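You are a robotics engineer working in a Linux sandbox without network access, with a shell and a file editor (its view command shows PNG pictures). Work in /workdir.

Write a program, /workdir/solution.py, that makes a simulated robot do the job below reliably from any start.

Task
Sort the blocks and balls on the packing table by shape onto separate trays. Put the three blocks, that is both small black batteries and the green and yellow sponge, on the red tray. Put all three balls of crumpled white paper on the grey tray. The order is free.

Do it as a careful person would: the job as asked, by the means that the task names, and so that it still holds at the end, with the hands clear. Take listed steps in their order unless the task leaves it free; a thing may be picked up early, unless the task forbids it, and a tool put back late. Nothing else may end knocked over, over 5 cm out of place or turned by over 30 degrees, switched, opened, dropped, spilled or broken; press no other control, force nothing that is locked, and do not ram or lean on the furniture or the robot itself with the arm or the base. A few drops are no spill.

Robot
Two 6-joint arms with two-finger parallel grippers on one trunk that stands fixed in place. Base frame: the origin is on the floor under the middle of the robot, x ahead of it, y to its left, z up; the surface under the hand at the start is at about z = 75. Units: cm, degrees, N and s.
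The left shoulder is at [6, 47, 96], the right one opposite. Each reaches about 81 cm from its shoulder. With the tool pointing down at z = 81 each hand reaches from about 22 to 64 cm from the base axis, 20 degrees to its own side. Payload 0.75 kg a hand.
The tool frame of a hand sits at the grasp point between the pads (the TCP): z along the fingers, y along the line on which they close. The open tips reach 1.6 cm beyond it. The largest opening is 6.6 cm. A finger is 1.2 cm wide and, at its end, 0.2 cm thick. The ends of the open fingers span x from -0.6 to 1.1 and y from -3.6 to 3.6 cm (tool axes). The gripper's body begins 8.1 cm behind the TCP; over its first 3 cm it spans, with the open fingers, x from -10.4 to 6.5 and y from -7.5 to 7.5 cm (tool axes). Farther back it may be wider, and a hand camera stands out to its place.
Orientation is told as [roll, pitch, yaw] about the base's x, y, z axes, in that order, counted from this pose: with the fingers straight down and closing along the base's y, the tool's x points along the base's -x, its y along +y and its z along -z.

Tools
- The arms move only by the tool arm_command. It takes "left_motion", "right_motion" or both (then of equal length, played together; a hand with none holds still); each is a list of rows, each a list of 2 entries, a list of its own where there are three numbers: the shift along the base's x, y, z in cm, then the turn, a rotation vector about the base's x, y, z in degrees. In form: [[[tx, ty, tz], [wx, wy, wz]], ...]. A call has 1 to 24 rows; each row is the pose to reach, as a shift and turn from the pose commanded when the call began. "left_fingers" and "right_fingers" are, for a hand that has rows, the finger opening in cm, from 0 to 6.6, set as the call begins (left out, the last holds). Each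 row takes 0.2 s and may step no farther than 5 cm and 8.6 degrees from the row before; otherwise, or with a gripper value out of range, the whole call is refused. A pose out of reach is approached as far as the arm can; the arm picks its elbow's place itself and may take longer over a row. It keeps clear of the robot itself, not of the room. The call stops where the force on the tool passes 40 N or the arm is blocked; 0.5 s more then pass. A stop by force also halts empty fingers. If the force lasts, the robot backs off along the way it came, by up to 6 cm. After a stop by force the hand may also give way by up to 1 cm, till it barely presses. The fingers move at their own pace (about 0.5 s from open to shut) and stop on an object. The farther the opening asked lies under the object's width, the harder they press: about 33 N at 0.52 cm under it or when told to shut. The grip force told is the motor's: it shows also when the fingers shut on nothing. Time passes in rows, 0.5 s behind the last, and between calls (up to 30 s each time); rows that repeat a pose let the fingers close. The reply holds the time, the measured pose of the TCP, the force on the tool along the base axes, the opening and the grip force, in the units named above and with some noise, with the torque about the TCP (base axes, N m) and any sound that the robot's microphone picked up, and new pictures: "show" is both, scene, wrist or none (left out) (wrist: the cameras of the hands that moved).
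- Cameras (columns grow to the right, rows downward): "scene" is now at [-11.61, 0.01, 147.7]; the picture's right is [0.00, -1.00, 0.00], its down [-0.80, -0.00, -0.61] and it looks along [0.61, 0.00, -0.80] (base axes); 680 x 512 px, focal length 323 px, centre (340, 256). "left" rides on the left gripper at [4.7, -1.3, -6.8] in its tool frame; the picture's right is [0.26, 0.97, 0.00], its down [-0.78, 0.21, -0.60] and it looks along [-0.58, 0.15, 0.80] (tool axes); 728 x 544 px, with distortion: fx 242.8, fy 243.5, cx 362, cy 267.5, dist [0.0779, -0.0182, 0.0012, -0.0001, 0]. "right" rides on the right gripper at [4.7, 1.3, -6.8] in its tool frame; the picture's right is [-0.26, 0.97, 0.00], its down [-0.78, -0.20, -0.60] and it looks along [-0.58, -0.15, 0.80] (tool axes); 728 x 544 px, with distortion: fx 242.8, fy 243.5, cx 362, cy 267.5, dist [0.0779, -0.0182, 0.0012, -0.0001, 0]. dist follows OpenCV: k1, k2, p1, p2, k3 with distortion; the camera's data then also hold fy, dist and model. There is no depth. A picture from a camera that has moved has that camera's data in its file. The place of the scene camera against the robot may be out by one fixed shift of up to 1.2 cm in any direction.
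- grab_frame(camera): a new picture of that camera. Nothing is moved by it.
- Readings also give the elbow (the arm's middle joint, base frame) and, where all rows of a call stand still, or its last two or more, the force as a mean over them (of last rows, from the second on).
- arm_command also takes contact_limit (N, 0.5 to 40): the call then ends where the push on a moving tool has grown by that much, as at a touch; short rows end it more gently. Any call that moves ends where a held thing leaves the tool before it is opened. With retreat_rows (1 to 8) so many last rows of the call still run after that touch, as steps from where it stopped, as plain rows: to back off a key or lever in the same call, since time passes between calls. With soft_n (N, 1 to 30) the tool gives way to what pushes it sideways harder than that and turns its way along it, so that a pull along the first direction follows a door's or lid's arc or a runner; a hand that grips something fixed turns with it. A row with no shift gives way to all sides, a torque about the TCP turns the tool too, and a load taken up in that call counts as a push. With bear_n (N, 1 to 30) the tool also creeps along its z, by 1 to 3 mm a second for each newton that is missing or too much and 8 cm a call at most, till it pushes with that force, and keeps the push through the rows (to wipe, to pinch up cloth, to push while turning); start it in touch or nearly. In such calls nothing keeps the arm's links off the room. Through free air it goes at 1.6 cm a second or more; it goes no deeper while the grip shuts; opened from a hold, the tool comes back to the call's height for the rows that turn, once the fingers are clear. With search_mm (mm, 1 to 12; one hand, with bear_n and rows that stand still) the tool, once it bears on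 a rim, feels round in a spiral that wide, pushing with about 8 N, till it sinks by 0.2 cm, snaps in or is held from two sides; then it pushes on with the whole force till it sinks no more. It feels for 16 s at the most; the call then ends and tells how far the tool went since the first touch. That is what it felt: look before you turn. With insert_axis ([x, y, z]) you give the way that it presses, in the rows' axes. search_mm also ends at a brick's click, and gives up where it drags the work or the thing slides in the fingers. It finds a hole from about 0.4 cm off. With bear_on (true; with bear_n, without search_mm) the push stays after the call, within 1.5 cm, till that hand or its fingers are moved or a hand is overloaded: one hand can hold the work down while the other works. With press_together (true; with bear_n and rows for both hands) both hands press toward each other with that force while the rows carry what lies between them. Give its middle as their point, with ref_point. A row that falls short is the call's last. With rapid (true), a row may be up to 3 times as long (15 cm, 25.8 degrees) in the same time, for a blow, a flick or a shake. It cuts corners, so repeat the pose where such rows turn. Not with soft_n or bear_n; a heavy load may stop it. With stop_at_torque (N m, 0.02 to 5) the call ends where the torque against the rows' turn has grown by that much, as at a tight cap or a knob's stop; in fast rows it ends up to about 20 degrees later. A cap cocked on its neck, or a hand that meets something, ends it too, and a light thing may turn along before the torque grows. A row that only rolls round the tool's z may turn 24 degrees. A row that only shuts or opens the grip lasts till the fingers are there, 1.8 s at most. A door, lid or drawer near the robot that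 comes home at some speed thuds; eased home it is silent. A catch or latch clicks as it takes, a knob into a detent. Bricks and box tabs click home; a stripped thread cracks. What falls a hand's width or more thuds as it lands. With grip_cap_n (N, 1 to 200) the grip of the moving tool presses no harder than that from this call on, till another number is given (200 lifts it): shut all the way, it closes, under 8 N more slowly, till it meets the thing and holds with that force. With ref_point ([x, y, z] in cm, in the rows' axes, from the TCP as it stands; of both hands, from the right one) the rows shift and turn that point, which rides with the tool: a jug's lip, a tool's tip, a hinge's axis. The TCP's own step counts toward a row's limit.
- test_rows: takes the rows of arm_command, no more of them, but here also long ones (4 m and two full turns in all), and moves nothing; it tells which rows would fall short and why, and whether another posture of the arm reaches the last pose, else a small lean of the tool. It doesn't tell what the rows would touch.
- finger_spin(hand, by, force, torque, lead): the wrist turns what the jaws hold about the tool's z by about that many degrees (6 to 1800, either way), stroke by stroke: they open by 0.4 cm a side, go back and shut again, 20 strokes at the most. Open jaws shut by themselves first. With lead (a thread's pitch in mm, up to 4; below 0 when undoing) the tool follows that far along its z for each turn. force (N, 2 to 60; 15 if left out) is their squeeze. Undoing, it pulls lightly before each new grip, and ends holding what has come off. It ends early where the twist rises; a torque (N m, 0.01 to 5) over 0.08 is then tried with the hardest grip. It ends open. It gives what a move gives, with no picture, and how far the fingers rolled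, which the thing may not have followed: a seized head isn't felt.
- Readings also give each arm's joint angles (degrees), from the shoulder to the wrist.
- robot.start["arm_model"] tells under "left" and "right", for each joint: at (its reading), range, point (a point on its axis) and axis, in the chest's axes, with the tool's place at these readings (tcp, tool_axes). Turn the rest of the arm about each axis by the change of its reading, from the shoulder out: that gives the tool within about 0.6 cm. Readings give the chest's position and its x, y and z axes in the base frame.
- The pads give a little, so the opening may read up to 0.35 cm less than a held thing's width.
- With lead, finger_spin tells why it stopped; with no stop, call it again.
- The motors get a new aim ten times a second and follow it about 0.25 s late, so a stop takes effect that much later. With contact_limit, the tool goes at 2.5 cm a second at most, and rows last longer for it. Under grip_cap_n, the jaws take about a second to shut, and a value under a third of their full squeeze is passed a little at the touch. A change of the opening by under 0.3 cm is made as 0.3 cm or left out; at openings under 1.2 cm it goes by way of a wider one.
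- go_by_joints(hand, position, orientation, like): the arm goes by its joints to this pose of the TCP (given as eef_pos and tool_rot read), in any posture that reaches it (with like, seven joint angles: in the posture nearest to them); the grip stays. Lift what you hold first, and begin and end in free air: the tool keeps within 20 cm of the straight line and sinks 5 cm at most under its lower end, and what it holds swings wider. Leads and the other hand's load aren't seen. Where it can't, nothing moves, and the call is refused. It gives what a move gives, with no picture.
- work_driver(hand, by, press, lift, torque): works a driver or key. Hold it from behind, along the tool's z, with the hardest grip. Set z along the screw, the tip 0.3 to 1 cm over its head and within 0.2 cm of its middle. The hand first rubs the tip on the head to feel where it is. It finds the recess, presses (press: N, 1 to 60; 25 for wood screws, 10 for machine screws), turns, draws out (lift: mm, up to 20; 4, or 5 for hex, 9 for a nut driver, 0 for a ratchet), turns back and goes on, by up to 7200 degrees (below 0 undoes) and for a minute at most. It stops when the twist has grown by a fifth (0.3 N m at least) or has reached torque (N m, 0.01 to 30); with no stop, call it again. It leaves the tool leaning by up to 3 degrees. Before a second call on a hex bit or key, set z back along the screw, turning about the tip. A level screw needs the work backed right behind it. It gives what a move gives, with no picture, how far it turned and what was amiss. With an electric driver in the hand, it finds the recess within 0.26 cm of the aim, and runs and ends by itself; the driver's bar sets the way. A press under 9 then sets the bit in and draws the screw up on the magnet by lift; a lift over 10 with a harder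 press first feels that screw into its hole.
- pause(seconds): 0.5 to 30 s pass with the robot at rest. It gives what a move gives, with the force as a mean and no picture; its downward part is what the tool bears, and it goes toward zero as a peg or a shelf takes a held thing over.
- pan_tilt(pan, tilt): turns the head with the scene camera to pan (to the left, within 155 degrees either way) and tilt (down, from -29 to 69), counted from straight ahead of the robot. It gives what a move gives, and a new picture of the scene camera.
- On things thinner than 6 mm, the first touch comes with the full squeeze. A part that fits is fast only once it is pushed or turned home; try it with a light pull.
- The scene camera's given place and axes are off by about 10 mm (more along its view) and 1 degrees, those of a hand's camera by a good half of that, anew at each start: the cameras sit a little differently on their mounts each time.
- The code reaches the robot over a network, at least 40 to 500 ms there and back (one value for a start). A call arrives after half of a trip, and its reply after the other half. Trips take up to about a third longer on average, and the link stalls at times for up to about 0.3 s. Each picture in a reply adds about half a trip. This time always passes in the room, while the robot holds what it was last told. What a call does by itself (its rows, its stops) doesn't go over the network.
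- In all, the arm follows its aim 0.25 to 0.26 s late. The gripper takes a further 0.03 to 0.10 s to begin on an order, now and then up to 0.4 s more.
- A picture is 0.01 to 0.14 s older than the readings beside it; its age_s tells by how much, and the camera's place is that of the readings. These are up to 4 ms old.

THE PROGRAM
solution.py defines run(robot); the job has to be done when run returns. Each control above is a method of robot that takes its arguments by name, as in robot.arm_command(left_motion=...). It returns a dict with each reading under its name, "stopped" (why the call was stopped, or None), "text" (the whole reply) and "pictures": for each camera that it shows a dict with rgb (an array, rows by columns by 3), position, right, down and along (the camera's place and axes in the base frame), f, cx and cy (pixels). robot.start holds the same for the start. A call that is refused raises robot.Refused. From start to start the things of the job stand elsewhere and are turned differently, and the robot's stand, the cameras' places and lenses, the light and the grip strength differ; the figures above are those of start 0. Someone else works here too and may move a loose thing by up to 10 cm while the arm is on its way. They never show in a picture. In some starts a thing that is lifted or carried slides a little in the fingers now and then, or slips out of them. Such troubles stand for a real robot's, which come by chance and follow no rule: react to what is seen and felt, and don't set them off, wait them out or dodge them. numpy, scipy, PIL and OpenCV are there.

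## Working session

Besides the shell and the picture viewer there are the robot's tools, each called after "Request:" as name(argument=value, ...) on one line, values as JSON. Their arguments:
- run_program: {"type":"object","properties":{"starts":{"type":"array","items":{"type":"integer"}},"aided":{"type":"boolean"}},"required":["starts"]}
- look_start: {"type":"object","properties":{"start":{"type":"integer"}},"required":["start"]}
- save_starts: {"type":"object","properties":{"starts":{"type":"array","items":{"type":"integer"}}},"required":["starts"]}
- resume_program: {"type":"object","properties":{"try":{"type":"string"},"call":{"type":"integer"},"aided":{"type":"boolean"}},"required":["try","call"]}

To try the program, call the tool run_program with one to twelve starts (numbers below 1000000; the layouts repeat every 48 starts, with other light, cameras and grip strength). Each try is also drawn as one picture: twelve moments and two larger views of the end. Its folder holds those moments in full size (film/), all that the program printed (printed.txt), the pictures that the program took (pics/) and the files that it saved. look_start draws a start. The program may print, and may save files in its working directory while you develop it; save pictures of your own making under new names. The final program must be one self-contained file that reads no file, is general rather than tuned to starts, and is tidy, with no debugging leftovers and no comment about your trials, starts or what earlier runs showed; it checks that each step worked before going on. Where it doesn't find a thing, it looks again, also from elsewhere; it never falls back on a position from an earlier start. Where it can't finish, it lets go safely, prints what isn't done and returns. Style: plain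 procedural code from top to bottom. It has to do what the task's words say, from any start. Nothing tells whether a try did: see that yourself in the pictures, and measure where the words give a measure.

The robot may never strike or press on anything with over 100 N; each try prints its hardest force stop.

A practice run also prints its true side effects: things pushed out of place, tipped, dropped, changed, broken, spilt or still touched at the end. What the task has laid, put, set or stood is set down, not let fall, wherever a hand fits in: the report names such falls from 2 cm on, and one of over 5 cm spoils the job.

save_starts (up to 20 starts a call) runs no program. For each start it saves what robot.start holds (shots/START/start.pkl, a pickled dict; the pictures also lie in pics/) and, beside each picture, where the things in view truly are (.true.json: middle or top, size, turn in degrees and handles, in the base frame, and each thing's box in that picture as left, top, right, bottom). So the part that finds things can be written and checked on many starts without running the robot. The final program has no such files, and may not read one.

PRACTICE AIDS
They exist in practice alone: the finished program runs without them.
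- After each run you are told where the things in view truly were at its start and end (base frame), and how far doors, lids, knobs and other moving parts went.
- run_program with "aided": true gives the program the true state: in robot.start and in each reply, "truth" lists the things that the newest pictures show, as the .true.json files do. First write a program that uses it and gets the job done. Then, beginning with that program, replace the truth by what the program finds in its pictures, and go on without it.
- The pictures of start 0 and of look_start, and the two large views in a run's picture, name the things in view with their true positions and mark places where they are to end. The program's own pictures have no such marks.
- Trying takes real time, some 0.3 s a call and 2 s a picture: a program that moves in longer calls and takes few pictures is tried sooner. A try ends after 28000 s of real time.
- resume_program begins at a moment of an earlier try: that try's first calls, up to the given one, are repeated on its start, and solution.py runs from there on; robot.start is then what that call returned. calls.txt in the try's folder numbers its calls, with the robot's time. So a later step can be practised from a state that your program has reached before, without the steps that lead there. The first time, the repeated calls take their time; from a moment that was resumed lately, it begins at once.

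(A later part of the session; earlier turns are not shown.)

```bash
cd /workdir && ls && ls runs | tail -20 && python3 dev/sv.py 033_start121 033_start15 033_start4
```

```text
__pycache__
dev
old1
old2
old3
old4
old5
parts
pics
runs
shots
solution.py
start0
029_start37
029_start40
029_start45
030_start106
030_start108
030_start121
030_start134
030_start135
030_start15
030_start96
030_start97
031_start106
031_start121
032_start106
032_start121
032_start135
032_start4
033_start121
033_start15
033_start4
== 033_start121
#18 [27.36,-21.73]y-58 right o-2.4 twist -108 grip [-58,-2,0] (3.6 -0.03 t+2 m0.4) (4.8 -0.03 t-2 m0.3) (4.7 +0.00 t-4 m0.5) (4.8 +0.12 t+1 m0.5) n36 end2.5 aim+0.08 w4.82
#183 [37.49,-25.81]y-90 right o2.4 twist 56 grip [90,2,0] n10 end2.7 aim-0.06 w4.42
#248 [29.33,-24.47]y-64 right o2.4 twist 72 grip [116,4,0] (3.8 +0.08 t+2 m0.3) (4.0 -0.12 t-3 m0.5) n24 end3.0 aim-0.13 w4.16
#361 [28.38,-13.81]y-27 right o2.4 twist 97 grip [153,6,0] n9 end2.6 aim-0.06 w3.96
#425 [32.08,-18.43]y-32 right o2.4 twist 100 grip [148,30,0] (3.5 +0.15 t+2 m0.4) n16 end3.3 aim-0.20 w3.32
#507 [34.68,-19.91]y-41 right o2.4 twist -85 grip [-41,12,0] (3.7 +0.06 t-2 m0.4) (3.7 +0.17 t-2 m0.5) (4.6 +0.19 t+0 m0.3) (4.8 +0.71 t-1 m0.6) TAKE!n34
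#636 [37.91,-21.31]y-45 right o2.4 twist -84 grip [-45,14,0] (4.2 +0.10 t-1 m0.5) n16 end3.3 aim+0.08 w4.2
#732 [31.31,-30.26]y-50 right o2.4 twist 96 grip [130,20,0] n9 end3.1 aim-0.06 w3.72
== 033_start15
#18 [38.41,-29.93]y-71 right o2.4 twist 82 grip [109,4,0] n11 end2.3 aim-0.06 w3.84
#95 [33.91,-26.62]y-74 right o2.4 twist 70 grip [106,22,0] (3.4 +0.03 t+3 m0.4) (3.7 -0.15 t-1 m0.5) (4.0 -0.18 t+2 m0.7) n36 end2.7 aim-0.20 w3.62
#258 [27.59,-22.72]y-43 right o-2.4 twist -91 grip [-43,2,0] (5.4 +0.07 t-2 m0.4) (5.0 +0.01 t+1 m0.6) (4.5 +0.26 t-2 m0.6) n25 end2.4 aim+0.29 w3.98
#385 [35.44,-11.87]y-14 right o2.4 twist 116 grip [166,12,0] n10 end2.6 aim-0.06 w3.69
#448 [31.79,-24.76]y-45 right o2.4 twist 94 grip [135,6,0] (3.6 -0.01 t+1 m0.3) (3.6 -0.11 t-1 m0.4) (4.0 -0.23 t+5 m0.5) (3.4 -0.14 t-2 m0.3) (4.4 +0.07 t-2 m0.5) (3.9 +0.05 t+1 m0.5) TAKE!n50
#655 [29.88,-22.19]y-53 right o2.4 twist 81 grip [127,6,0] (3.5 +0.01 t+3 m0.5) n18 end3.3 aim-0.20 w3.06
#743 [34.39,-22.49]y-63 right o2.4 twist 76 grip [117,0,0] (3.4 +0.05 t+2 m0.4) n18 end2.6 aim-0.20 w3.64
#824 [37.23,-29.37]y-32 right o2.4 twist -61 grip [-32,14,0] (4.5 -0.13 t+2 m0.6) (4.8 -0.04 t-2 m0.5) (4.1 -0.13 t+0 m0.5) TAKE!n26
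== 033_start4
#18 [38.85,-29.67]y-53 right o2.4 twist -81 grip [-53,4,0] (4.1 -0.02 t-3 m0.3) (4.2 +0.02 t+2 m0.4) (4.1 +0.13 t+1 m0.4) n27 end3.0 aim-0.06 w4.27
```

```bash
cd /workdir && wc -l parts/* && cat parts/0_head.py parts/d_move.py
```

```text
   54 parts/0_head.py
   91 parts/a_camera.py
  328 parts/b_see.py
  269 parts/c_plan.py
  464 parts/d_move.py
 1206 total
"""Sort the blocks onto the red tray and the paper balls onto the grey tray.

Each round looks at the table with the scene camera, plans one transfer, homes in on
the thing with the hand's camera, and sets it down by feel. Units: cm, degrees, N.
"""
import itertools

import cv2
import numpy as np
from scipy import ndimage
from scipy.optimize import least_squares, minimize
from scipy.spatial.transform import Rotation

# The work. "round" is the radius of a thing's corners, "force" the grip to hold it with.
TABLE = 75.0
TRAYS = {"red": {"size": (34.0, 22.0), "top": 80.0, "round": 0.0},
         "grey": {"size": (24.0, 20.0), "top": 78.0, "round": 0.0}}
TRAY_FLOOR = 0.35
PER_TRAY = 3
KINDS = {"sponge": {"size": (9.0, 6.0), "top": 78.2, "round": 0.5, "tray": "red", "force": 8},
         "sponge on edge": {"size": (9.0, 3.2), "top": 81.3, "round": 0.5, "tray": "red", "force": 8},
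         "battery": {"size": (7.0, 4.0), "top": 78.0, "round": 0.0, "tray": "red", "force": 20},
         "long ball": {"size": (9.0, 5.0), "top": 79.0, "round": 2.3, "tray": "grey", "force": 10},
         "ball": {"size": (5.5, 5.2), "top": 79.5, "round": 2.5, "tray": "grey", "force": 10}}

# The robot. Points of the hand are in tool axes, those of a finger from its inner face.
HANDS = {"left": 1, "right": -1}
SHOULDER = np.array([6.0, 47.0, 96.0])
ARM_LENGTH, REACH, EASY_REACH, WRIST = 60.6, 59.0, 56.3, 20.0
DECK_EDGE, DECK_TOP = 18.0, 83.5
OPEN = 6.6
UP = np.array([0.0, 0.0, 1.0])
DOWN = np.diag([-1.0, 1.0, -1.0])
FINGER_EDGES = (((1.3, 1.29, -0.9), (0.8, 0.19, 1.6), 14),
                ((0.8, 0.0, 1.6), (-0.19, 0.0, 1.6), 5),
                ((-0.19, 0.0, 1.6), (-1.28, 0.3, -1.4), 14))
FINGER = np.vstack([np.linspace(*ends, 4) for ends in (((-0.4, 0.2, 1.6), (-1.0, 1.0, -0.5)), ((-1.2, 1.2, -1.2), (-2.4, 2.0, -4.5)),
                                                       ((0.9, 0.2, 1.6), (1.3, 1.1, -0.5)), ((1.6, 1.4, -1.3), (2.9, 2.1, -4.0)))])
BODY = np.array([(x, y, -6.8) for x in (-2.5, 2.5) for y in (-7.5, 7.5)]
                + [(x, y, z) for x, z in ((5.0, -6.7), (6.5, -7.7), (-10.4, -8.1), (-7.0, -8.1))
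                   for y in (-2.0, 2.0)] + [(4.0, 0.0, -9.5)])

# The moves.
GRIP_HEIGHT = 77.5
CARRY_HEIGHT = 86.0
LOOK_BACK = 11.0
END_GRIP, SHALLOW_GRIP, RUN_UP = 2.4, 3.3, 8.0
LEANS = np.arange(-10.0, 40.1, 2.0)
RELAY_COST = 3.0
TOO_COSTLY = 60.0
TRIES = 6
ROUNDS = 30



# ---------------------------------------------------------------- moving
# "job" holds the robot, its last readings and what has been learnt about the cameras and things.

def pose_of(reply, hand):
    """A hand's place and its axes."""
    rotation = Rotation.from_euler("xyz", reply[hand + "_tool_rot"], degrees=True).as_matrix()
    return np.array(reply[hand + "_eef_pos"], float), rotation @ DOWN


def position(job, hand):
    return pose_of(job["reply"], hand)[0]


def turn_of(job, hand):
    _, across, fingers = pose_of(job["reply"], hand)[1].T
    yaw = np.degrees(np.arctan2(-across[0], across[1]))
    return make_turn(yaw, *np.degrees(np.arcsin([fingers[:2] @ heading(yaw)[0], across[2]])))


def holds(job, hand):
    return job["grips"][hand] and job["reply"][hand + "_width"] > 1.0


def command(job, hand, rows, fingers=None, **options):
    """Plays rows and returns why they were stopped, if they were."""
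    if fingers is not None:
        options[hand + "_fingers"] = float(fingers)
        job["grips"][hand] = fingers == 0
    job["reply"] = job["robot"].arm_command(**{hand + "_motion": rows}, **options)
    return job["reply"]["stopped"]


def move(job, hand, goal, turn, step=4.0, **options):
    """Goes straight to a pose, turning the way round that the wrist allows. The rows count from
    the commanded pose, so a move by the measured error also takes up the joints' lag."""
    start, ends = position(job, hand), np.array([turn_of(job, hand), turn])
    bearings = bearing(hand, [start, goal])
    ends[:, 0] = bearings + wrap(ends[:, 0] - bearings)
    count = int(np.ceil(max(np.linalg.norm(goal - start) / step, np.linalg.norm(ends[1] - ends[0]) / min(7.0, 5 * step), 1)))
    places = np.linspace(start, goal, count + 1)
    turns = Rotation.from_matrix(tool_axes(np.linspace(*ends, count + 1)))
    for first in range(0, count, 24):
        rows = [[(places[i] - places[first]).tolist(), (turns[i] * turns[first].inv()).as_rotvec(degrees=True).tolist()]
                for i in range(first + 1, min(first + 24, count) + 1)]
        stopped = command(job, hand, rows, **options)
        if stopped:
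            return stopped
    return None


def settle(job, hand, goal, turn, across, tries):
    """Nudges the hand until it reads close to the pose, above all across the fingers.
    Friction swallows small nudges, so each aims a little beyond."""
    left = at_height(heading(turn[0])[1], 0.0)
    for _ in range(tries):
        error = goal - position(job, hand)
        if abs(error @ left) < across and np.linalg.norm(error) < 0.5:
            break
        stopped = move(job, hand, goal + 0.1 * np.sign(error @ left) * left, turn, 1.0)
        if stopped:
            return stopped
    return None


def sink(job, hand, goal, turn, way=UP):
    """Lowers the hand along a way to the goal, a centimetre at a time, unless something bears it.
    Friction hides a touch in the force alone, so a hand that stalls tells it. Returns the height left."""
    moving, stalls, held = False, 0, holds(job, hand)
    for _ in range(18):
        left = position(job, hand)[2] - goal[2]
        if left < 0.3 or holds(job, hand) != held:
            break
        asked = min(left, 1.0)
        stopped = move(job, hand, goal + (left - asked) * way / way[2], turn, 0.5)
        stalled = left - (position(job, hand)[2] - goal[2]) < 0.45 * asked
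        stalls = stalls + 1 if stalled else 0
        borne = job["reply"][hand + "_wrist_force"][2] > (11 if stalled and moving else 20)
        if stopped or borne or stalls > (0 if moving and left < 1.0 else 3):
            break
        moving = moving or not stalled
    return position(job, hand)[2] - goal[2]


def set_fingers(job, hand, opening, rows=3, **options):
    command(job, hand, [[[0, 0, 0], [0, 0, 0]]] * rows, opening, **options)


def open_wide(job, hand):
    """Fingers that open on the move or against a thing may stop short; a short stroke at rest takes them all the way."""
    for opening in (OPEN - 0.8, OPEN):
        set_fingers(job, hand, opening)


def rise(job, hand, height, step=2.0):
    """Goes straight up to a height, if below it. The first centimetres of a command only undo the friction."""
    held = holds(job, hand)
    for _ in range(3):
        climb = height - position(job, hand)[2]
        count = int(np.ceil(climb / step))
        if climb < 1 or holds(job, hand) != held:
            break
        command(job, hand, [[[0, 0, climb * (i + 1) / count], [0, 0, 0]] for i in range(count)])


def park(job, hand):
    """Takes an empty hand up and aside, out of the scene camera's view of the work. A wrist that has
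    flipped over on the way is turned back."""
    goal = np.array([33.0, 52.0 * HANDS[hand], 103.0])
    for _ in range(3):
        if np.linalg.norm(goal - position(job, hand)) < 5:
            break
        rise(job, hand, CARRY_HEIGHT + 2)
        here = position(job, hand)
        if here[0] > 42:
            move(job, hand, np.array([38.0, here[1] + 8 * HANDS[hand], 95.0]), make_turn(bearing(hand, here), 5.0))
        move(job, hand, goal, make_turn(0.0, 0.0), fingers=OPEN)
    if abs(job["reply"][hand + "_joint angles"][4]) > 90:
        job["reply"] = job["robot"].go_by_joints(hand=hand, position=goal.tolist(), orientation=[0, 0, 0],
                                                 like=job["robot"].start[hand + "_joint angles"])


# ---------------------------------------------------------------- looking

def scene_view(job):
    cam = camera_of(job["robot"].grab_frame(camera="scene")["pictures"]["scene"])
    cam["at"][:2] += job["scene_shift"]
    return add_colours(cam, 0.7)


def log_brightness(picture):
    return np.log(cv2.GaussianBlur(picture["rgb"].astype(np.float32).mean(2), (0, 0), 1.0) + 8)


def hand_view(job, hand):
    """A picture by the camera of an empty hand, with the fingers masked. The first pictures are averaged, which leaves
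    the fingers sharp and tells how the camera sits. The hand creeps after a move, so its place is read anew."""
    start, opening = job["robot"].start, job["reply"][hand + "_width"]
    first, (tcp, axes) = start["pictures"][hand], pose_of(start, hand)
    picture = job["robot"].grab_frame(camera=hand)["pictures"][hand]
    frames = job["frames"][hand]
    if len(frames) < 5 and opening > OPEN - 0.03:
        frames.append(log_brightness(picture))
        job["mount"][hand] = fit_mount(first, tcp, axes, np.mean(frames, 0))
    then, now = (camera_of(shot, job["mount"][hand]) for shot in (first, picture))
    job["reply"] = {**job["reply"], hand + "_eef_pos": now["at"] + then["axes"] @ (tcp - then["at"]) @ now["axes"]}
    return add_colours(now, 1.5, ~finger_mask(then, tcp, axes, opening))


def look_at(job, hand, xy, height):
    """Brings a hand as near over a place as it reaches with ease, and takes a picture."""
    yaw = bearing(hand, xy)
    poses = [(at_height(xy - short * heading(yaw)[0], height), make_turn(yaw, lean))
             for short in range(0, 50, 2) for lean in (0.0, 5.0, 10.0)]
    move(job, hand, *min(poses, key=lambda pose: max(strain(hand, *pose), 0.5)))
    return hand_view(job, hand)


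def near_corner(tray, side):
    return tray["at"] + np.multiply(tray["size"], [-0.5, side / 2]) @ np.array(heading(tray["yaw"]))


def align_scene(job, tray):
    """The scene camera is centimetres off. Each hand looks at its near corner of the red tray from
    close by, which tells the shift between what that camera shows and where the hands go."""
    shifts = []
    for hand, side in HANDS.items():
        look_at(job, hand, near_corner(tray, side), 99.0)
        cam, seen = look_at(job, hand, near_corner(tray, side), 91.0), tray
        for _ in range(2):
            seen = fit_tray(cam, seen, near_corner(seen, side), 10.0)
        shift = near_corner(seen, side) - near_corner(tray, side)
        if seen["covered"] > max(40, 4 * seen["clash"]) and np.linalg.norm(shift) < 7:
            shifts.append(shift)
        park(job, hand)
    if not shifts or np.linalg.norm(shifts[0] - shifts[-1]) > 3:
        return False
    job["scene_shift"] = job["scene_shift"] + np.mean(shifts, 0)
    return True


def same_place(thing, others, within=4.0):
    """The nearest of the others, if it lies at the thing's place."""
    near = [(np.linalg.norm(other["at"] - thing["at"]), i) for i, other in enumerate(others)]
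    return others[min(near)[1]] if near and min(near)[0] < within else None


def sort_out(job, trays, fixed, things):
    """Tells the things that are still to do from those that are done, and passes on what is known
    of them. A thing that was set down in its tray counts even while it can't be made out there."""
    for thing in things:
        old = same_place(thing, job["known"]) or {"tried": [], "relayed": 0, "placed": False}
        thing.update({key: old[key] for key in ("tried", "relayed", "placed")})
    for name in trays:
        unseen = [old for old in job["known"] if old["placed"] and old["tray"] == name and not same_place(old, things)]
        things = things + unseen[:max(PER_TRAY - sum(thing["tray"] == name for thing in things), 0)]
    job["known"] = things
    view = {"trays": trays, "fixed": list(fixed), "todo": [], "done": []}
    for thing in things:
        done = tray_under(thing["at"], trays) == thing["tray"]
        view["done" if done else "todo" if len(thing["tried"]) < TRIES else "fixed"].append(thing)
    return view


def survey(job):
    """What the scene camera shows of the trays and things, or None if it finds no trays however it is turned."""
    for pan, tilt in ((None, None), (0, 46), (18, 50), (-18, 50), (0, 60)):
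        if pan is not None:
            job["reply"] = job["robot"].pan_tilt(pan=pan, tilt=tilt)
        cam = scene_view(job)
        trays = find_trays(cam)
        if trays:
            fixed = fixed_boxes(trays) + find_overhangs(cam, trays["red"]) + job["blocked"]
            return sort_out(job, trays, fixed, find_things(cam, grid(12, 90, -66, 66, 0.25), trays, job["known"]))
    return None


def search(job, view):
    """Looks over the table and the trays with the hands' cameras for things that the survey missed."""
    things = list(job["known"])
    for hand, side in HANDS.items():
        places = [np.array([x, side * y]) for x, y in ((42, 42), (27, 36), (26, 18), (26, 0), (38, 0), (40, 20))]
        for xy in places + [tray["at"] - [6, 0] for tray in view["trays"].values()]:
            cam = look_at(job, hand, xy, 97.0)
            x, y, _ = position(job, hand)
            for thing in find_things(cam, grid(x - 20, x + 25, y - 24, y + 24, 0.15), view["trays"], things):
                lacking = sum(other["tray"] == thing["tray"] and len(other.get("tried", [])) < TRIES for other in things) < PER_TRAY
                if lacking and thing["shown"] > 0.8 and not same_place(thing, things, 5.5):
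                    things.append(thing)
        park(job, hand)
    return sort_out(job, view["trays"], view["fixed"], things)


def sight(job, hand, thing, trays, within):
    """The thing as the hand's camera shows it now, or None if there is none at its place."""
    cam, (x, y) = hand_view(job, hand), thing["at"]
    seen = find_things(cam, grid(x - 18, x + 18, y - 18, y + 18, 0.1), trays, [thing])
    seen = same_place(thing, [other for other in seen if other["shown"] > 0.5], within)
    if thing["kind"] == "sponge":
        guesses = [thing] + ([{**thing, **seen}] if seen and seen["kind"] == "sponge" else [])
        sponge = min((fit_sponge(cam, guess, guess["at"]) for guess in guesses), key=lambda fit: fit["clash"] - fit["covered"])
        if sponge["covered"] > max(20, 4 * sponge["clash"]):
            return sponge
    return seen and {**thing, **seen}


# ---------------------------------------------------------------- handling

def home_in(job, view, way):
    """Brings the open fingers right over the thing by the hand's camera, first from afar, then from close by.
    Returns the thing as seen and the turn to grip it with, or None if it is not as planned."""
    hand, offset, thing, turn = way["hand"], way["offset"], way["thing"], way["grip"]
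    kind, seen, afar, opening = thing["kind"], thing, None, OPEN
    move(job, hand, backed_off(grip_point(thing["at"], turn, offset), turn, LOOK_BACK) + 3 * UP, turn, fingers=OPEN)
    for _ in range(6):
        tcp = grip_point(seen["at"], turn, offset)
        lowest = placed(finger_points(opening), tcp, turn)[:, 2].min()
        back = LOOK_BACK if afar is None else (thing["top"] + 1.3 - lowest) / -tool_axes(turn)[2, 2]
        goal = backed_off(tcp, turn, back)
        if move(job, hand, goal, turn, 1.5, fingers=opening) or settle(job, hand, goal, turn, 0.4, 2):
            return None
        before, seen = seen, sight(job, hand, seen, view["trays"], 5.0 + len(thing["tried"]))
        if seen is None or seen["kind"] != kind:
            thing.update(seen or {})
            return None
        twist = 0.0 if kind == "ball" else wrap(seen["yaw"] - turn[0], 180)
        jump = np.linalg.norm(seen["at"] - before["at"])
        if afar is not None and jump < 1.8 and abs(twist) < 12:
            # The hand's true tilt differs from its reading, so the place drifts as the hand comes nearer.
            across = heading(turn[0])[1]
            drift = np.clip((seen["at"] - afar) @ across, -0.6, 0.6) * 2.5 / (LOOK_BACK - back)
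            return {**seen, "at": seen["at"] + drift * across}, turn + [twist, 0, 0]
        shift = seen["at"] - thing["at"]
        boxes = obstacles(view, thing, shift if np.linalg.norm(shift) < 2 else 0.0)
        costs, turns = grip_options(hand, offset, {**seen, "tried": thing["tried"] + [(hand, turn, -1.0)]}, boxes)
        (cost,), (best,) = match_leans(kind, costs, way["put"][1][1:2])
        if cost > TOO_COSTLY:
            return None
        if np.abs(wrap(turns[best] - turn)).max() > 20 or (afar is not None and jump > 3):
            afar = None
            rise(job, hand, CARRY_HEIGHT)
        elif afar is None:
            afar = seen["at"]
        turn = turns[best]
        room = clearance(placed(finger_points(OPEN), grip_point(seen["at"], turn, offset), turn), boxes)
        opening = OPEN if room > 1.3 else narrow_opening(kind)
    return None


def come_down(job, hand, thing, turn):
    """Lowers the open fingers round a thing. Returns the thing if they got down."""
    tcp, slant = grip_point(thing["at"], turn, 0), -tool_axes(turn)[:, 2]
    settle(job, hand, tcp + slant * (position(job, hand)[2] - 0.3 - tcp[2]) / slant[2], turn, 0.25, 4)
    return thing if sink(job, hand, tcp, turn, slant) < 0.9 else None


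def slide_in(job, hand, sponge, turn, offset):
    """The sponge barely fits between the fingers and flips if one comes down on its edge, so they go down at its
    end and slide along its sides, a step for each picture. If they bump its end, they back off and aim
    farther to that side in the next run. Returns the sponge as last seen if they got round it."""
    def grip_place(offset):
        return grip_point(sponge["at"], turn, offset) + (0.4 + np.clip(sponge["top"] - KINDS["sponge"]["top"], -0.6, 0.6)) * UP

    way = np.sign(offset)
    entry = grip_place(way * RUN_UP)
    open_wide(job, hand)
    if move(job, hand, at_height(entry[:2], position(job, hand)[2] + 2.5), turn, 1.5) or sink(job, hand, entry, turn) > 0.9:
        return None
    first, bumped, sides = sponge, False, []
    aim = HANDS[hand] * (0.06 if way > 0 else -0.15)  # The camera looks from one side.
    for _ in range(50):
        before, sponge = sponge, fit_sponge(hand_view(job, hand), sponge, position(job, hand)[:2])
        turned = wrap(sponge["yaw"] - before["yaw"], 180)
        turn = turn + [wrap(sponge["yaw"] - turn[0], 180), 0, 0]
        inward, left = (way * at_height(axis, 0.0) for axis in heading(turn[0]))
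        ahead, aside = np.array([inward, left]) @ (grip_place(0) + aim * left - position(job, hand))
        bumped = not bumped and ahead < 5.8 and (sponge["at"] - before["at"]) @ inward[:2] > 0.32
        if sponge["clash"] > 0.3 * sponge["covered"] or abs(turned) > 20:
            break
        if ahead < (SHALLOW_GRIP if bumped else abs(offset) + 0.3):
            return sponge
        if np.linalg.norm(sponge["at"] - first["at"]) > 3.5:
            break
        if bumped:
            sides.append(np.sign(4 * aside - turned))
            stride = 0.07 if -sides[-1] in sides else 0.14
            aim = np.clip(aim + sides[-1] * stride, -0.35, 0.35)
        goal = grip_place(way * (RUN_UP - 0.8 if bumped else max(ahead - 0.65, abs(offset) - 0.2))) + aim * left
        if move(job, hand, goal, turn, 0.6) or settle(job, hand, goal, turn, 0.4 if bumped else 0.1, 8):
            break
    move(job, hand, position(job, hand) - 3 * inward, turn_of(job, hand), 0.6)
    return None


def take(job, view, way):
    """Gets the fingers round the thing, grips and lifts it. Returns the pose it was gripped in, or None."""
    hand, found = way["hand"], home_in(job, view, way)
    if not found:
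        return None
    way["grip"] = found[1]
    seen = slide_in(job, hand, *found, way["offset"]) if way["offset"] else come_down(job, hand, *found)
    if not seen:
        return None
    set_fingers(job, hand, 0.0, 6, grip_cap_n=seen["force"])
    gripped = position(job, hand), turn_of(job, hand)
    if way["offset"]:
        way["offset"] = (seen["at"] - gripped[0][:2]) @ heading(gripped[1][0])[0]
    if holds(job, hand):
        rise(job, hand, CARRY_HEIGHT, 1.5)
    return gripped if holds(job, hand) else None


def carry(job, hand, xy, turn, via_x):
    """Carries the held thing over a place, by way of the free table. Returns whether it got there."""
    stage = np.array([min(via_x, xy[0]), xy[1], CARRY_HEIGHT])
    for goal, step in ((stage, 3.0), (at_height(xy, CARRY_HEIGHT - 0.7), 2.0)):
        if holds(job, hand):
            move(job, hand, goal, turn, step)
    for _ in range(3):
        if not holds(job, hand) or np.linalg.norm(position(job, hand)[:2] - xy) < 1.0:
            break
        move(job, hand, goal, turn, 1.0)
    return holds(job, hand) and np.linalg.norm(position(job, hand)[:2] - xy) < 1.5


def let_go(job, hand, opening=OPEN):
    set_fingers(job, hand, min(OPEN, max(opening, job["reply"][hand + "_width"] + 1.2)))
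    rise(job, hand, CARRY_HEIGHT, 1.0)


def leave_sponge(job, hand):
    """The open fingers are hardly wider than the sponge, so it would jam between them as they rise. They open
    a centimetre up, which lets it slide down to their tips, and once more a little higher in case it clings."""
    def creep_up(height):
        for _ in range(10):
            climb = height - position(job, hand)[2]
            if climb < 0.2:
                break
            command(job, hand, [[[0, 0, min(climb, 0.8)], [0, 0, 0]]])

    rest = position(job, hand)[2]
    creep_up(rest + 1.15)
    set_fingers(job, hand, OPEN)
    creep_up(rest + 2.6)
    open_wide(job, hand)


def set_down(job, view, way, gripped):
    """Sets the held thing down at its place. If something is in the way there, the thing goes back
    to where it was taken. Returns whether it got to its place."""
    hand, thing, (xy, turn) = way["hand"], way["thing"], way["put"]
    xy, (was_at, was_turn) = short_of(xy, turn[0], way["offset"]), gripped
    rest = max(was_at[2] - TRAY_FLOOR * bool(tray_under(was_at[:2], view["trays"])), GRIP_HEIGHT) + way["floor"] + 0.1
    front = min(tray["at"][0] - tray["size"][0] / 2 for tray in view["trays"].values()) - 4
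    there = carry(job, hand, xy, turn, front if way["floor"] else np.inf) and sink(job, hand, at_height(xy, rest), turn) < 1.8
    there = there and holds(job, hand)
    if holds(job, hand) and not there:
        job["blocked"].append(make_box(xy, 0.0, (0.5, 0.5), TABLE + 1))
        rise(job, hand, CARRY_HEIGHT, 1.5)
        carry(job, hand, was_at[:2], was_turn, np.inf)
        if holds(job, hand):
            sink(job, hand, was_at, was_turn)
    if thing["kind"] == "sponge" and holds(job, hand):
        leave_sponge(job, hand)
    let_go(job, hand, narrow_opening(thing["kind"]))
    return there


def transfer(job, view, way):
    """Takes one thing to its place, and notes how that went."""
    hand, thing = way["hand"], way["thing"]
    gripped = take(job, view, way)
    if gripped and set_down(job, view, way, gripped):
        thing.update(at=way["put"][0], yaw=way["put"][1][0], tried=[], sure=4.0,
                     placed=not way["via"] and thing["kind"] != "sponge", relayed=thing["relayed"] + bool(way["via"]))
    else:
        thing["tried"] = thing["tried"] + [(hand, way["grip"], 3.0)]
        if job["grips"][hand]:
            let_go(job, hand, narrow_opening(thing["kind"]))
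    park(job, hand)


def lacking(view):
    """Words for what each tray still lacks."""
    counts = {name: PER_TRAY - sum(thing["tray"] == name for thing in view["done"]) for name in TRAYS}
    return [f"the {name} tray lacks {count} of its {PER_TRAY} things" for name, count in counts.items() if count > 0]


def sort_things(job):
    """Does the job. Returns words for what is left undone."""
    for hand in HANDS:
        park(job, hand)
    job["reply"] = job["robot"].pan_tilt(pan=0, tilt=54)
    for _ in range(3):
        view = survey(job)
        if view is None or align_scene(job, view["trays"]["red"]):
            break
    job["known"] = []
    for rounds_left in range(ROUNDS, -1, -1):
        view = survey(job)
        if view is None:
            return ["the trays were not found"]
        if lacking(view) and not view["todo"]:
            view = search(job, view)
        way = rounds_left and view["todo"] and plan(view)
        if not way:
            return lacking(view)
        transfer(job, view, way)


def run(robot):
    job = {"robot": robot, "reply": robot.start, "grips": dict.fromkeys(HANDS, False),
           "scene_shift": np.zeros(2), "mount": dict.fromkeys(HANDS, np.zeros(6)), "known": [], "blocked": [],
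           "frames": {hand: [log_brightness(robot.start["pictures"][hand])] for hand in HANDS}}
    try:
        undone = sort_things(job)
    except robot.Refused as refusal:
        undone = [f"the robot refused a move ({refusal})"]
        for hand in HANDS:
            if holds(job, hand):
                sink(job, hand, at_height(position(job, hand)[:2], GRIP_HEIGHT), turn_of(job, hand))
                let_go(job, hand)
            park(job, hand)
    print("Not done: " + "; ".join(undone) if undone else "Done: the blocks are on the red tray, the balls on the grey tray.")
```

```bash
cd /workdir && cat parts/a_camera.py parts/b_see.py
```

```text
# ---------------------------------------------------------------- cameras

def camera_of(picture, mount=np.zeros(6)):
    """A picture with its lens and pose. mount corrects the pose: a shift in cm
    and a turn in degrees, both along the camera's own axes."""
    axes = np.array([picture["right"], picture["down"], picture["along"]], float)
    fx, fy = picture["f"], picture.get("fy", picture["f"])
    return {"rgb": picture["rgb"],
            "lens": np.array([[fx, 0, picture["cx"]], [0, fy, picture["cy"]], [0, 0, 1.0]]),
            "dist": np.array(picture.get("dist", np.zeros(5)), float),
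            "at": np.array(picture["position"], float) + mount[:3] @ axes,
            "axes": Rotation.from_rotvec(mount[3:], degrees=True).as_matrix() @ axes}


def project(cam, points):
    """Pixels of points (..., 3); far outside the picture for those out of view."""
    local = (np.asarray(points, float) - cam["at"]) @ cam["axes"].T
    depth = np.maximum(local[..., 2], 1e-3)
    x, y = local[..., 0] / depth, local[..., 1] / depth
    r2 = x * x + y * y
    k1, k2, p1, p2 = cam["dist"][:4]
    gain = 1 + k1 * r2 + k2 * r2 * r2
    bent = np.stack([x * gain + 2 * p1 * x * y + p2 * (r2 + 2 * x * x),
                     y * gain + 2 * p2 * x * y + p1 * (r2 + 2 * y * y)], -1)
    pixels = bent * np.diag(cam["lens"])[:2] + cam["lens"][:2, 2]
    return np.where((r2 < 3.4)[..., None], pixels, -1000.0)


def sample(image, pixels):
    return ndimage.map_coordinates(image, [pixels[..., 1], pixels[..., 0]], order=1, mode="nearest")


def find_edges(image, pixels, normals, reach):
    """The steepest rise of the image along each normal."""
    steps = np.arange(-reach - 1, reach + 1.01, 0.25)
    profile = sample(image, pixels[:, None] + normals[:, None] * steps[:, None])
    rise = profile[:, 8:] - profile[:, :-8]
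    return pixels + normals * steps[4:-4][rise.argmax(1)][:, None]


def finger_outline(cam, tcp, axes, opening=OPEN):
    """Pixels and outward normals along the outline of the fingers' ends."""
    pixels, normals = [], []
    for side in (1, -1):
        for start, end, count in FINGER_EDGES:
            line = np.linspace(start, end, count + 2)[1:-1] + [0, opening / 2, 0]
            seen = project(cam, tcp + (line * [1, side, 1]) @ axes.T)
            along = np.gradient(seen, axis=-2)
            along /= np.linalg.norm(along, axis=-1, keepdims=True) + 1e-9
            pixels.append(seen)
            normals.append(along[..., ::-1] * [-side, side])
    return np.concatenate(pixels, -2), np.concatenate(normals, -2)


def fit_mount(picture, tcp, axes, brightness):
    """How a hand's camera really sits on the hand, from the dark fingers in its pictures."""
    def outline(mount):
        return finger_outline(camera_of(picture, mount), tcp, axes)

    def contrast(pixels, normals, reach):
        step = sample(brightness, pixels + reach * normals) - sample(brightness, pixels - reach * normals)
        return np.clip(step, -1, 0.5).sum(-1)

    def refined(mount):
        for reach in (7, 5, 3):
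            pixels, normals = outline(mount)
            edges = find_edges(brightness, pixels, normals, reach)
            mount = least_squares(lambda m: np.r_[((outline(m)[0] - edges) * normals).sum(1), m],
                                  mount, loss="cauchy", f_scale=0.8).x
        return mount

    cam, mounts = camera_of(picture), []
    for depth in np.arange(-3, 3.1, 0.5):
        shifts = at_height(grid(-2, 2, -2, 2, 0.12).reshape(-1, 2), depth)
        scores = contrast(*finger_outline({**cam, "at": cam["at"] + shifts[:, None] @ cam["axes"]}, tcp, axes), 4)
        mounts.append((scores.max(), np.r_[shifts[scores.argmax()], 0, 0, 0]))
    mounts = [refined(mount) for _, mount in sorted(mounts, key=lambda pair: -pair[0])[:4]]
    return max(mounts, key=lambda mount: contrast(*outline(mount), 2))


def finger_mask(cam, tcp, axes, opening):
    """The pixels that the fingers, and the hand behind them, may cover."""
    height, width = cam["rgb"].shape[:2]
    mask = np.zeros((height, width), np.uint8)
    outlines = sorted(np.split(finger_outline(cam, tcp, axes, opening)[0], 2), key=lambda line: line[:, 0].mean())
    for outline, side in zip(outlines, (0, width)):
        foot = outline[-1] + 4 * (outline[-1] - outline[-8])
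        polygon = np.vstack([outline, foot, (side, height + 200), (side, outline[0, 1] - 25)])
        cv2.fillPoly(mask, [polygon.round().astype(np.int32)], 1)
    return morph(mask, cv2.MORPH_DILATE, disc(3))


# ---------------------------------------------------------------- seeing

def heading(yaw):
    """Unit vectors along and across a yaw (or an array of them)."""
    cos, sin = np.cos(np.radians(yaw)), np.sin(np.radians(yaw))
    return np.stack([cos, sin], -1), np.stack([-sin, cos], -1)


def make_box(at, yaw, size, top):
    """Trays, things and obstacles are all boxes that stand on the table."""
    return {"at": np.array(at, float), "yaw": yaw, "size": size, "top": top, "round": 0.0}


def box_distance(points, box):
    """Signed distance of points (..., 2) from a box's outline."""
    offset = points - box["at"]
    along, across = (np.abs(offset[..., 0] * axis[..., 0] + offset[..., 1] * axis[..., 1]) - size / 2 + box["round"]
                     for axis, size in zip(heading(box["yaw"]), box["size"]))
    outside = np.hypot(np.maximum(along, 0), np.maximum(across, 0))
    return outside + np.minimum(np.maximum(along, across), 0) - box["round"]


def box_corners(middle, yaw, size, heights):
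    along, across = heading(yaw)
    return np.array([[*(middle + i * size[0] / 2 * along + j * size[1] / 2 * across), z]
                     for i in (-1, 1) for j in (-1, 1) for z in heights])


def grid(x0, x1, y0, y1, cell):
    return np.stack(np.meshgrid(np.arange(x0, x1, cell), np.arange(y0, y1, cell), indexing="ij"), -1)


def at_height(xy, z):
    return np.concatenate([xy, np.full(np.shape(xy)[:-1] + (1,), z)], -1)


def disc(radius):
    return cv2.getStructuringElement(cv2.MORPH_ELLIPSE, (2 * int(round(radius)) + 1,) * 2)


def morph(mask, operation, kernel):
    return cv2.morphologyEx(mask.astype(np.uint8), operation, kernel) > 0


def top_view(cam, image, cells, z):
    """The image as it falls on the cells at height z; zero where they are out of view."""
    pixels = project(cam, at_height(cells, z)).astype(np.float32)
    return cv2.remap(image.astype(np.float32), pixels, None, cv2.INTER_LINEAR)


def add_colours(cam, blur, clear=None):
    """Adds to a camera its clear pixels and three log-colour planes, counted from the wood of
    the table so that light and colour cast drop out: warm (red against blue), green and light."""
    rgb = cv2.GaussianBlur(cam["rgb"].astype(np.float32), (0, 0), blur) + 0.7
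    red, green, blue = np.log(rgb).transpose(2, 0, 1)
    colours = np.dstack([red - blue, green - (red + blue) / 2, np.log(rgb.mean(2))])
    cam["clear"] = np.ones(red.shape, bool) if clear is None else clear
    table = grid(22, 62, -55, 45, 0.5)
    seen = top_view(cam, colours, table, TABLE)[top_view(cam, cam["clear"], table, TABLE) > 0.99]
    wood = seen[(seen[:, 0] > 0.25) & (np.abs(seen[:, 1] - 0.1) < 0.14)]
    cam["colours"] = colours - (np.median(wood, 0) if len(wood) > 30 else [0.56, 0.11, 4.4])
    return cam


def cell_size(cells):
    return cells[1, 0, 0] - cells[0, 0, 0]


def on_level(cam, points, level):
    """Where the camera's rays through the points meet a level."""
    return cam["at"][:2] + (points[:, :2] - cam["at"][:2]) * (cam["at"][2] - level) / (cam["at"][2] - points[:, 2:])


def cover(cam, cells, level, points):
    """How far each cell of a top view lies within the outline of a convex body, from 0 to 1."""
    corners = (on_level(cam, points, level) - cells[0, 0])[:, ::-1] / cell_size(cells)
    hull = cv2.convexHull(np.clip(corners * 16, -1e6, 1e6).astype(np.int32))
    return cv2.fillConvexPoly(np.zeros(cells.shape[:2], np.uint8), hull, 255, cv2.LINE_AA, 4) / np.float32(255)


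def body_of(thing):
    """Points of a tray's or thing's body, or of its upper layer if it has one, and of its upper face."""
    at, yaw, top = thing["at"], thing["yaw"], thing["top"]
    if thing["round"] < 2:
        return [box_corners(at, yaw, thing["size"], z) for z in ([top - thing.get("layer", top - TABLE), top], [top])]
    turn, rise = np.meshgrid(np.radians(np.arange(0, 360, 20)), np.radians([-25, 0, 25, 50, 75]))
    ring = np.c_[(np.cos(turn) * np.cos(rise)).ravel(), (np.sin(turn) * np.cos(rise)).ravel()]
    points = np.c_[at + (ring * thing["size"] / 2) @ np.array(heading(yaw)),
                   TABLE + (top - TABLE) * (1 + np.sin(rise).ravel()) / 2]
    return points, points


def fit_body(cam, cells, level, thing, own, ground, stiffness, walls, afloat=False):
    """Shifts and turns a tray or thing, and if afloat also lifts it, until it covers the cells of its own colour and
    none of the ground. Cells that are neither may hide it. walls tells how much these two count on its walls,
    which may mirror the ground. Returns it with the areas that speak for and against it."""
    cell, lever = cell_size(cells), np.radians(thing["size"][0] / 2)
    masks = [cv2.GaussianBlur(mask.astype(np.float32), (0, 0), 0.3 / cell) * cell ** 2 for mask in (own, ground)]

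    def changed(change):
        return {**thing, "at": thing["at"] + change[:2], "yaw": thing["yaw"] + change[2] / lever,
                "top": thing["top"] + change[3:].sum()}

    def areas(change):
        body, face = (cover(cam, cells, level, points) for points in body_of(changed(change)))
        return [share * np.vdot(mask, body) + (1 - share) * np.vdot(mask, face) for mask, share in zip(masks, walls)]

    def misfit(change):
        covered, clash = areas(change)
        return clash - covered + stiffness * np.linalg.norm(change)

    change = np.zeros(3 + afloat)
    for reach in (2.0, -0.6):
        simplex = change + reach * np.eye(len(change) + 1, len(change), -1)
        change = minimize(misfit, change, method="Nelder-Mead",
                          options={"initial_simplex": simplex, "xatol": 0.02, "fatol": 0.02}).x
    covered, clash = areas(change)
    return {**changed(change), "covered": covered, "clash": clash + masks[0].sum() - covered}


def tray_colour(colours, name):
    warm, green, light = np.moveaxis(colours, -1, 0)
    if name == "red":
        return (green < -0.23) & (warm > -0.1) & (light > -2.5)
    return (warm < -0.42) & (warm > -0.8) & (np.abs(green + 0.08) < 0.08) & (light > -0.9)


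def wood_colour(colours):
    warm, green, light = np.moveaxis(colours, -1, 0)
    return (warm > -0.22) & (np.abs(green) < 0.12) & (light > -1.2)


def scourer_colour(colours):
    """Green against red tells the sponge's top from the wood, in gloss and shadow too."""
    warm, green, _ = np.moveaxis(colours, -1, 0)
    return (green - warm / 2 > 0.26) & (green > -0.025)


def fit_sponge(cam, sponge, near):
    """Follows the sponge from where it was last seen, mainly by its part near a place. Its apparent size tells
    its height against the hand."""
    (x, y), level = sponge["at"], sponge["top"]
    cells = grid(x - 9, x + 9, y - 9, y + 9, 0.06)
    colours = top_view(cam, cam["colours"], cells, level)
    weight = (top_view(cam, cam["clear"], cells, level) > 0.99) * np.where(colours[..., 2] > -2.8, 1, 0.4)
    weight /= 1 + (np.linalg.norm(cells - near, axis=-1) / 6) ** 4
    own = scourer_colour(colours)
    return fit_body(cam, cells, level, {**sponge, "layer": 0.8}, own * weight, ~own * weight, 0.02, (1, 1), afloat=True)


def fit_tray(cam, tray, near, radius):
    """Fits a tray to what a camera shows of it, mainly within a radius of a place."""
    (x, y), level = tray["at"], tray["top"]
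    cells = grid(x - 28, x + 26, y - 22, y + 22, 0.2)
    colours = top_view(cam, cam["colours"], cells, level)
    clear = top_view(cam, cam["clear"], cells, level) > 0.99
    weight = clear / (1 + (np.linalg.norm(cells - near, axis=-1) / radius) ** 4)
    own, ground = tray_colour(colours, tray["name"]) & clear, wood_colour(colours)
    depth = -box_distance(cells, tray)
    if tray["name"] == "red":
        ground |= tray_colour(colours, "grey") & (depth < 3) & (colours[..., 2] < 0.4)
    else:
        if (own & (depth > 3)).any():
            own &= colours[..., 2] < np.median(colours[own & (depth > 3), 2]) + 0.25
        own = morph(own, cv2.MORPH_OPEN, disc(2))
        ground |= (np.abs(colours[..., 1] + 0.03) > 0.2) & (colours[..., 2] > -1.2) & (depth < 3)
    return fit_body(cam, cells, level, tray, own * weight, ground * weight, 0.3, (0.7, 0.7))


def find_trays(cam):
    """Both trays, or None. Each is the patch of its colour and size that stands out best from what
    lies around it; the grey one is sought just left of the red one, as the scale and the mailer are grey too."""
    cell, trays = 0.5, {}
    cells = grid(15, 105, -65, 65, cell)
    for name, tray in TRAYS.items():
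        mask = tray_colour(top_view(cam, cam["colours"], cells, tray["top"]), name).astype(float)
        size = np.array(tray["size"]) / cell
        inside, around = (ndimage.uniform_filter(mask, window.astype(int)) for window in (size, size + 8))
        score = inside * size.prod() * 2.5 - around * (size + 8).prod() * 1.5
        if trays:
            offset = cells - trays["red"]["at"]
            score[(np.linalg.norm(offset, axis=-1) > 40) | (offset[..., 1] < 0)] = -np.inf
        best = np.unravel_index(score.argmax(), score.shape)
        if inside[best] < 0.5:
            return None
        trays[name] = fit_tray(cam, {"name": name, "at": cells[best], "yaw": 0.0, **tray},
                               cells[best] - [tray["size"][0] / 2, 0], 18.0)
    return trays


def separate(mask, cell):
    """The blobs of a mask, with those that touch at a waist taken apart."""
    labels, count = ndimage.label(mask)
    for label in range(1, count + 1):
        blob = labels == label
        if blob.sum() * cell ** 2 < 6:
            continue
        depth = ndimage.distance_transform_edt(blob) * cell
        for waist in (0.8, 1.1, 1.4, 1.7, 2.0, 2.3):
            cores, number = ndimage.label(depth > waist)
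            deep = [i for i in range(1, number + 1) if depth[cores == i].max() > max(waist + 0.3, 1.5)]
            if len(deep) > 1:
                nearest = np.argmin([ndimage.distance_transform_edt(cores != i) for i in deep], 0)
                yield from (blob & (nearest == i) for i in range(len(deep)))
                break
        else:
            yield blob


def measure(points):
    """Middle, yaw, length and width of a set of points, taken across its narrowest way."""
    hull = cv2.convexHull(points.astype(np.float32))[:, 0].astype(float)
    yaws = np.arange(-90, 90, 0.5)
    yaw = yaws[np.ptp(hull @ heading(yaws)[1].T, axis=0).argmin()]
    axes = np.array(heading(yaw))
    local = hull @ axes.T
    return (local.max(0) + local.min(0)) / 2 @ axes, yaw, *np.ptp(local, axis=0)


def identify(cam, cells, level, blob, colours, ground, kinds, known):
    """Which of the kinds a blob of the top view shows, and where it lies; None if it has no thing's size.
    Shape and colour decide, and so does what is known to lie there, as far as that was sure."""
    cell = cell_size(cells)
    middle, yaw, length, width = measure(cells[blob])
    area = blob.sum() * cell ** 2
    least, longest = (20, 20) if "sponge" in kinds else (10, 14)
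    if not (least < area < 100 and length < longest and 2 < width < 11):
        return None
    crop = tuple(slice(max(int(i.min() - 4 / cell), 0), int(i.max() + 4 / cell)) for i in np.nonzero(blob))
    cells, blob, colours, ground = cells[crop], blob[crop], colours[crop], ground[crop]
    core = morph(blob, cv2.MORPH_ERODE, disc(0.4 / cell))
    around = morph(blob, cv2.MORPH_DILATE, disc(3 / cell)) & ~morph(blob, cv2.MORPH_DILATE, disc(1 / cell)) & ground
    _, green, light = np.median(colours[core], 0)
    hints = {"battery": -200 * (green + 0.085) - 6 * (light - (np.median(colours[around, 2]) if around.any() else 0)),
             "sponge": 20 * max(scourer_colour(colours[blob]).mean() - 0.35, 0)}
    # Gloss on the wood beside a plain thing is pale too, but less so.
    own = blob if "sponge" in kinds else blob * np.clip(-5 * colours[..., 0] - 1.15, 0, 1)
    fits, scores = [], np.zeros(len(kinds))
    for i, kind in enumerate(kinds):
        olds = [old for old in known if old["kind"] == kind and np.linalg.norm(old["at"] - middle) < 3.5]
        guesses = [{"kind": kind, "at": middle, "yaw": guess, **KINDS[kind]} for guess in [yaw] + [old["yaw"] for old in olds]]
        fits.append(min((fit_body(cam, cells, level, guess, own, ground, 0.1, (1, 0)) for guess in guesses),
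                        key=lambda fit: fit["clash"]))
        scores[i] = hints.get(kind, 0) - 16.5 * fits[i]["clash"] / area + sum(old["sure"] for old in olds)
    ranked = np.sort(np.r_[scores, scores.max() - 4])
    best = fits[scores.argmax()]
    body = cover(cam, cells, level, body_of(best)[0])
    return {**best, "sure": ranked[-1] - ranked[-2], "shown": (body * (blob | ground)).sum() / max(body.sum(), 1)}


def off_table(cells, wood):
    """The cells before the table's front edge, where the floor shows."""
    labels, _ = ndimage.label(morph(wood, cv2.MORPH_OPEN, disc(0.5 / cell_size(cells))))
    wood = (np.bincount(labels.ravel())[labels] * cell_size(cells) ** 2 > 15) & (labels > 0)
    if not wood.any():
        return wood
    table = cv2.fillConvexPoly(np.zeros(wood.shape, np.uint8), cv2.convexHull(cv2.findNonZero(wood.astype(np.uint8))), 1)
    return ~np.maximum.accumulate(table > 0) & (cells[..., 0] < DECK_EDGE + 10)


def find_things(cam, cells, trays, known=()):
    """The things that a camera shows within the cells."""
    cell, level = cell_size(cells), 78.0
    colours = top_view(cam, cam["colours"], cells, level)
    warm, green, light = np.moveaxis(colours, -1, 0)
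    clear = top_view(cam, cam["clear"], cells, level) > 0.99
    for box in robot_boxes():
        if box["top"] < cam["at"][2] - 2:
            clear &= cover(cam, cells, level, body_of(box)[0]) == 0
    spongy = clear & (green > 0.13) & (light > -1.6)
    clear &= spongy | ~off_table(cells, clear & wood_colour(colours))
    plain = clear & (warm < -0.25) & ~spongy
    # The grey tray, and whatever else is plain and wider than any thing, is furniture.
    # Things on it or beside it stand out by their brightness.
    grey = trays["grey"]
    furniture = ndimage.distance_transform_edt(ndimage.binary_fill_holes(plain)) * cell > 4.3
    furniture = (ndimage.distance_transform_edt(~furniture) * cell < 5.3) & furniture.any()
    furniture |= cover(cam, cells, level, box_corners(grey["at"], grey["yaw"], np.add(grey["size"], 2), [TABLE, level])) > 0
    shade = np.clip(128 + 40 * np.where(clear, light, 0), 0, 255).astype(np.uint8)
    base = np.maximum(cv2.medianBlur(shade, 2 * int(8 / cell) + 1), ndimage.grey_opening(shade, int(7 / cell)))
    contrast = (shade - base.astype(float)) / 40
    plain &= ~furniture | (contrast > 0.18) | (contrast < -1.2)
    things = []
    for mask, kinds, prior in ((spongy, ["sponge", "sponge on edge"], ()), (plain, ["battery", "long ball", "ball"], known)):
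        solid = ndimage.binary_fill_holes(morph(mask, cv2.MORPH_CLOSE, disc(0.25 / cell)))
        for blob in separate(morph(solid, cv2.MORPH_OPEN, disc(0.7 / cell)), cell):
            place = cells[blob].mean(0)
            distinct = tray_under(place, trays) and (mask is spongy or np.percentile(np.abs(contrast[blob]), 80) > 0.38)
            shadow = np.median(warm[blob]) > 0.35
            if in_work_area(place, trays) and not shadow and (furniture[blob].mean() < 0.6 or distinct):
                ground = clear & ~solid & (bool(distinct) | ~(furniture & (warm < -0.25)))
                things.append(identify(cam, cells, level, blob, colours, ground, kinds, prior))
    return [thing for thing in things if thing]


def tray_under(xy, trays):
    """The name of the tray that a place lies in, or None."""
    return next((name for name, tray in trays.items() if box_distance(xy, tray) < -1.5), None)


def stock_front(trays):
    """Where the stock begins that stands to the right of the trays."""
    return trays["grey"]["at"][0] - 7.5


def in_work_area(xy, trays):
    """Whether a place is in a tray or on the free table before the trays and what stands beside them."""
    grey = trays["grey"]
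    front = grey["at"][0] - grey["size"][0] / 2 + 0.5 if xy[1] > grey["at"][1] - 12 else stock_front(trays)
    return (DECK_EDGE < xy[0] < front and abs(xy[1]) < 58) or tray_under(xy, trays) is not None


def find_overhangs(cam, tray):
    """Boxes round whatever reaches over the tray's rim from outside."""
    cell, z = 0.4, tray["top"] + 0.8
    x, y = tray["at"]
    cells = grid(x - 24, x + 24, y - 22, y + 22, cell)
    warm, _, light = np.moveaxis(top_view(cam, cam["colours"], cells, z), -1, 0)
    depth = -box_distance(cells, tray)
    labels, count = ndimage.label(morph((warm < -0.2) & (light > 0.55) & (depth > -4), cv2.MORPH_OPEN, disc(1)))
    boxes = []
    for blob in (labels == i for i in range(1, count + 1)):
        if depth[blob].max() > 0.8 and depth[blob].min() < -3 and blob.sum() * cell ** 2 > 40:
            middle, yaw, length, width = measure(cells[blob])
            boxes.append(make_box(middle, yaw, (length, width), z + 0.2))
    return boxes
```

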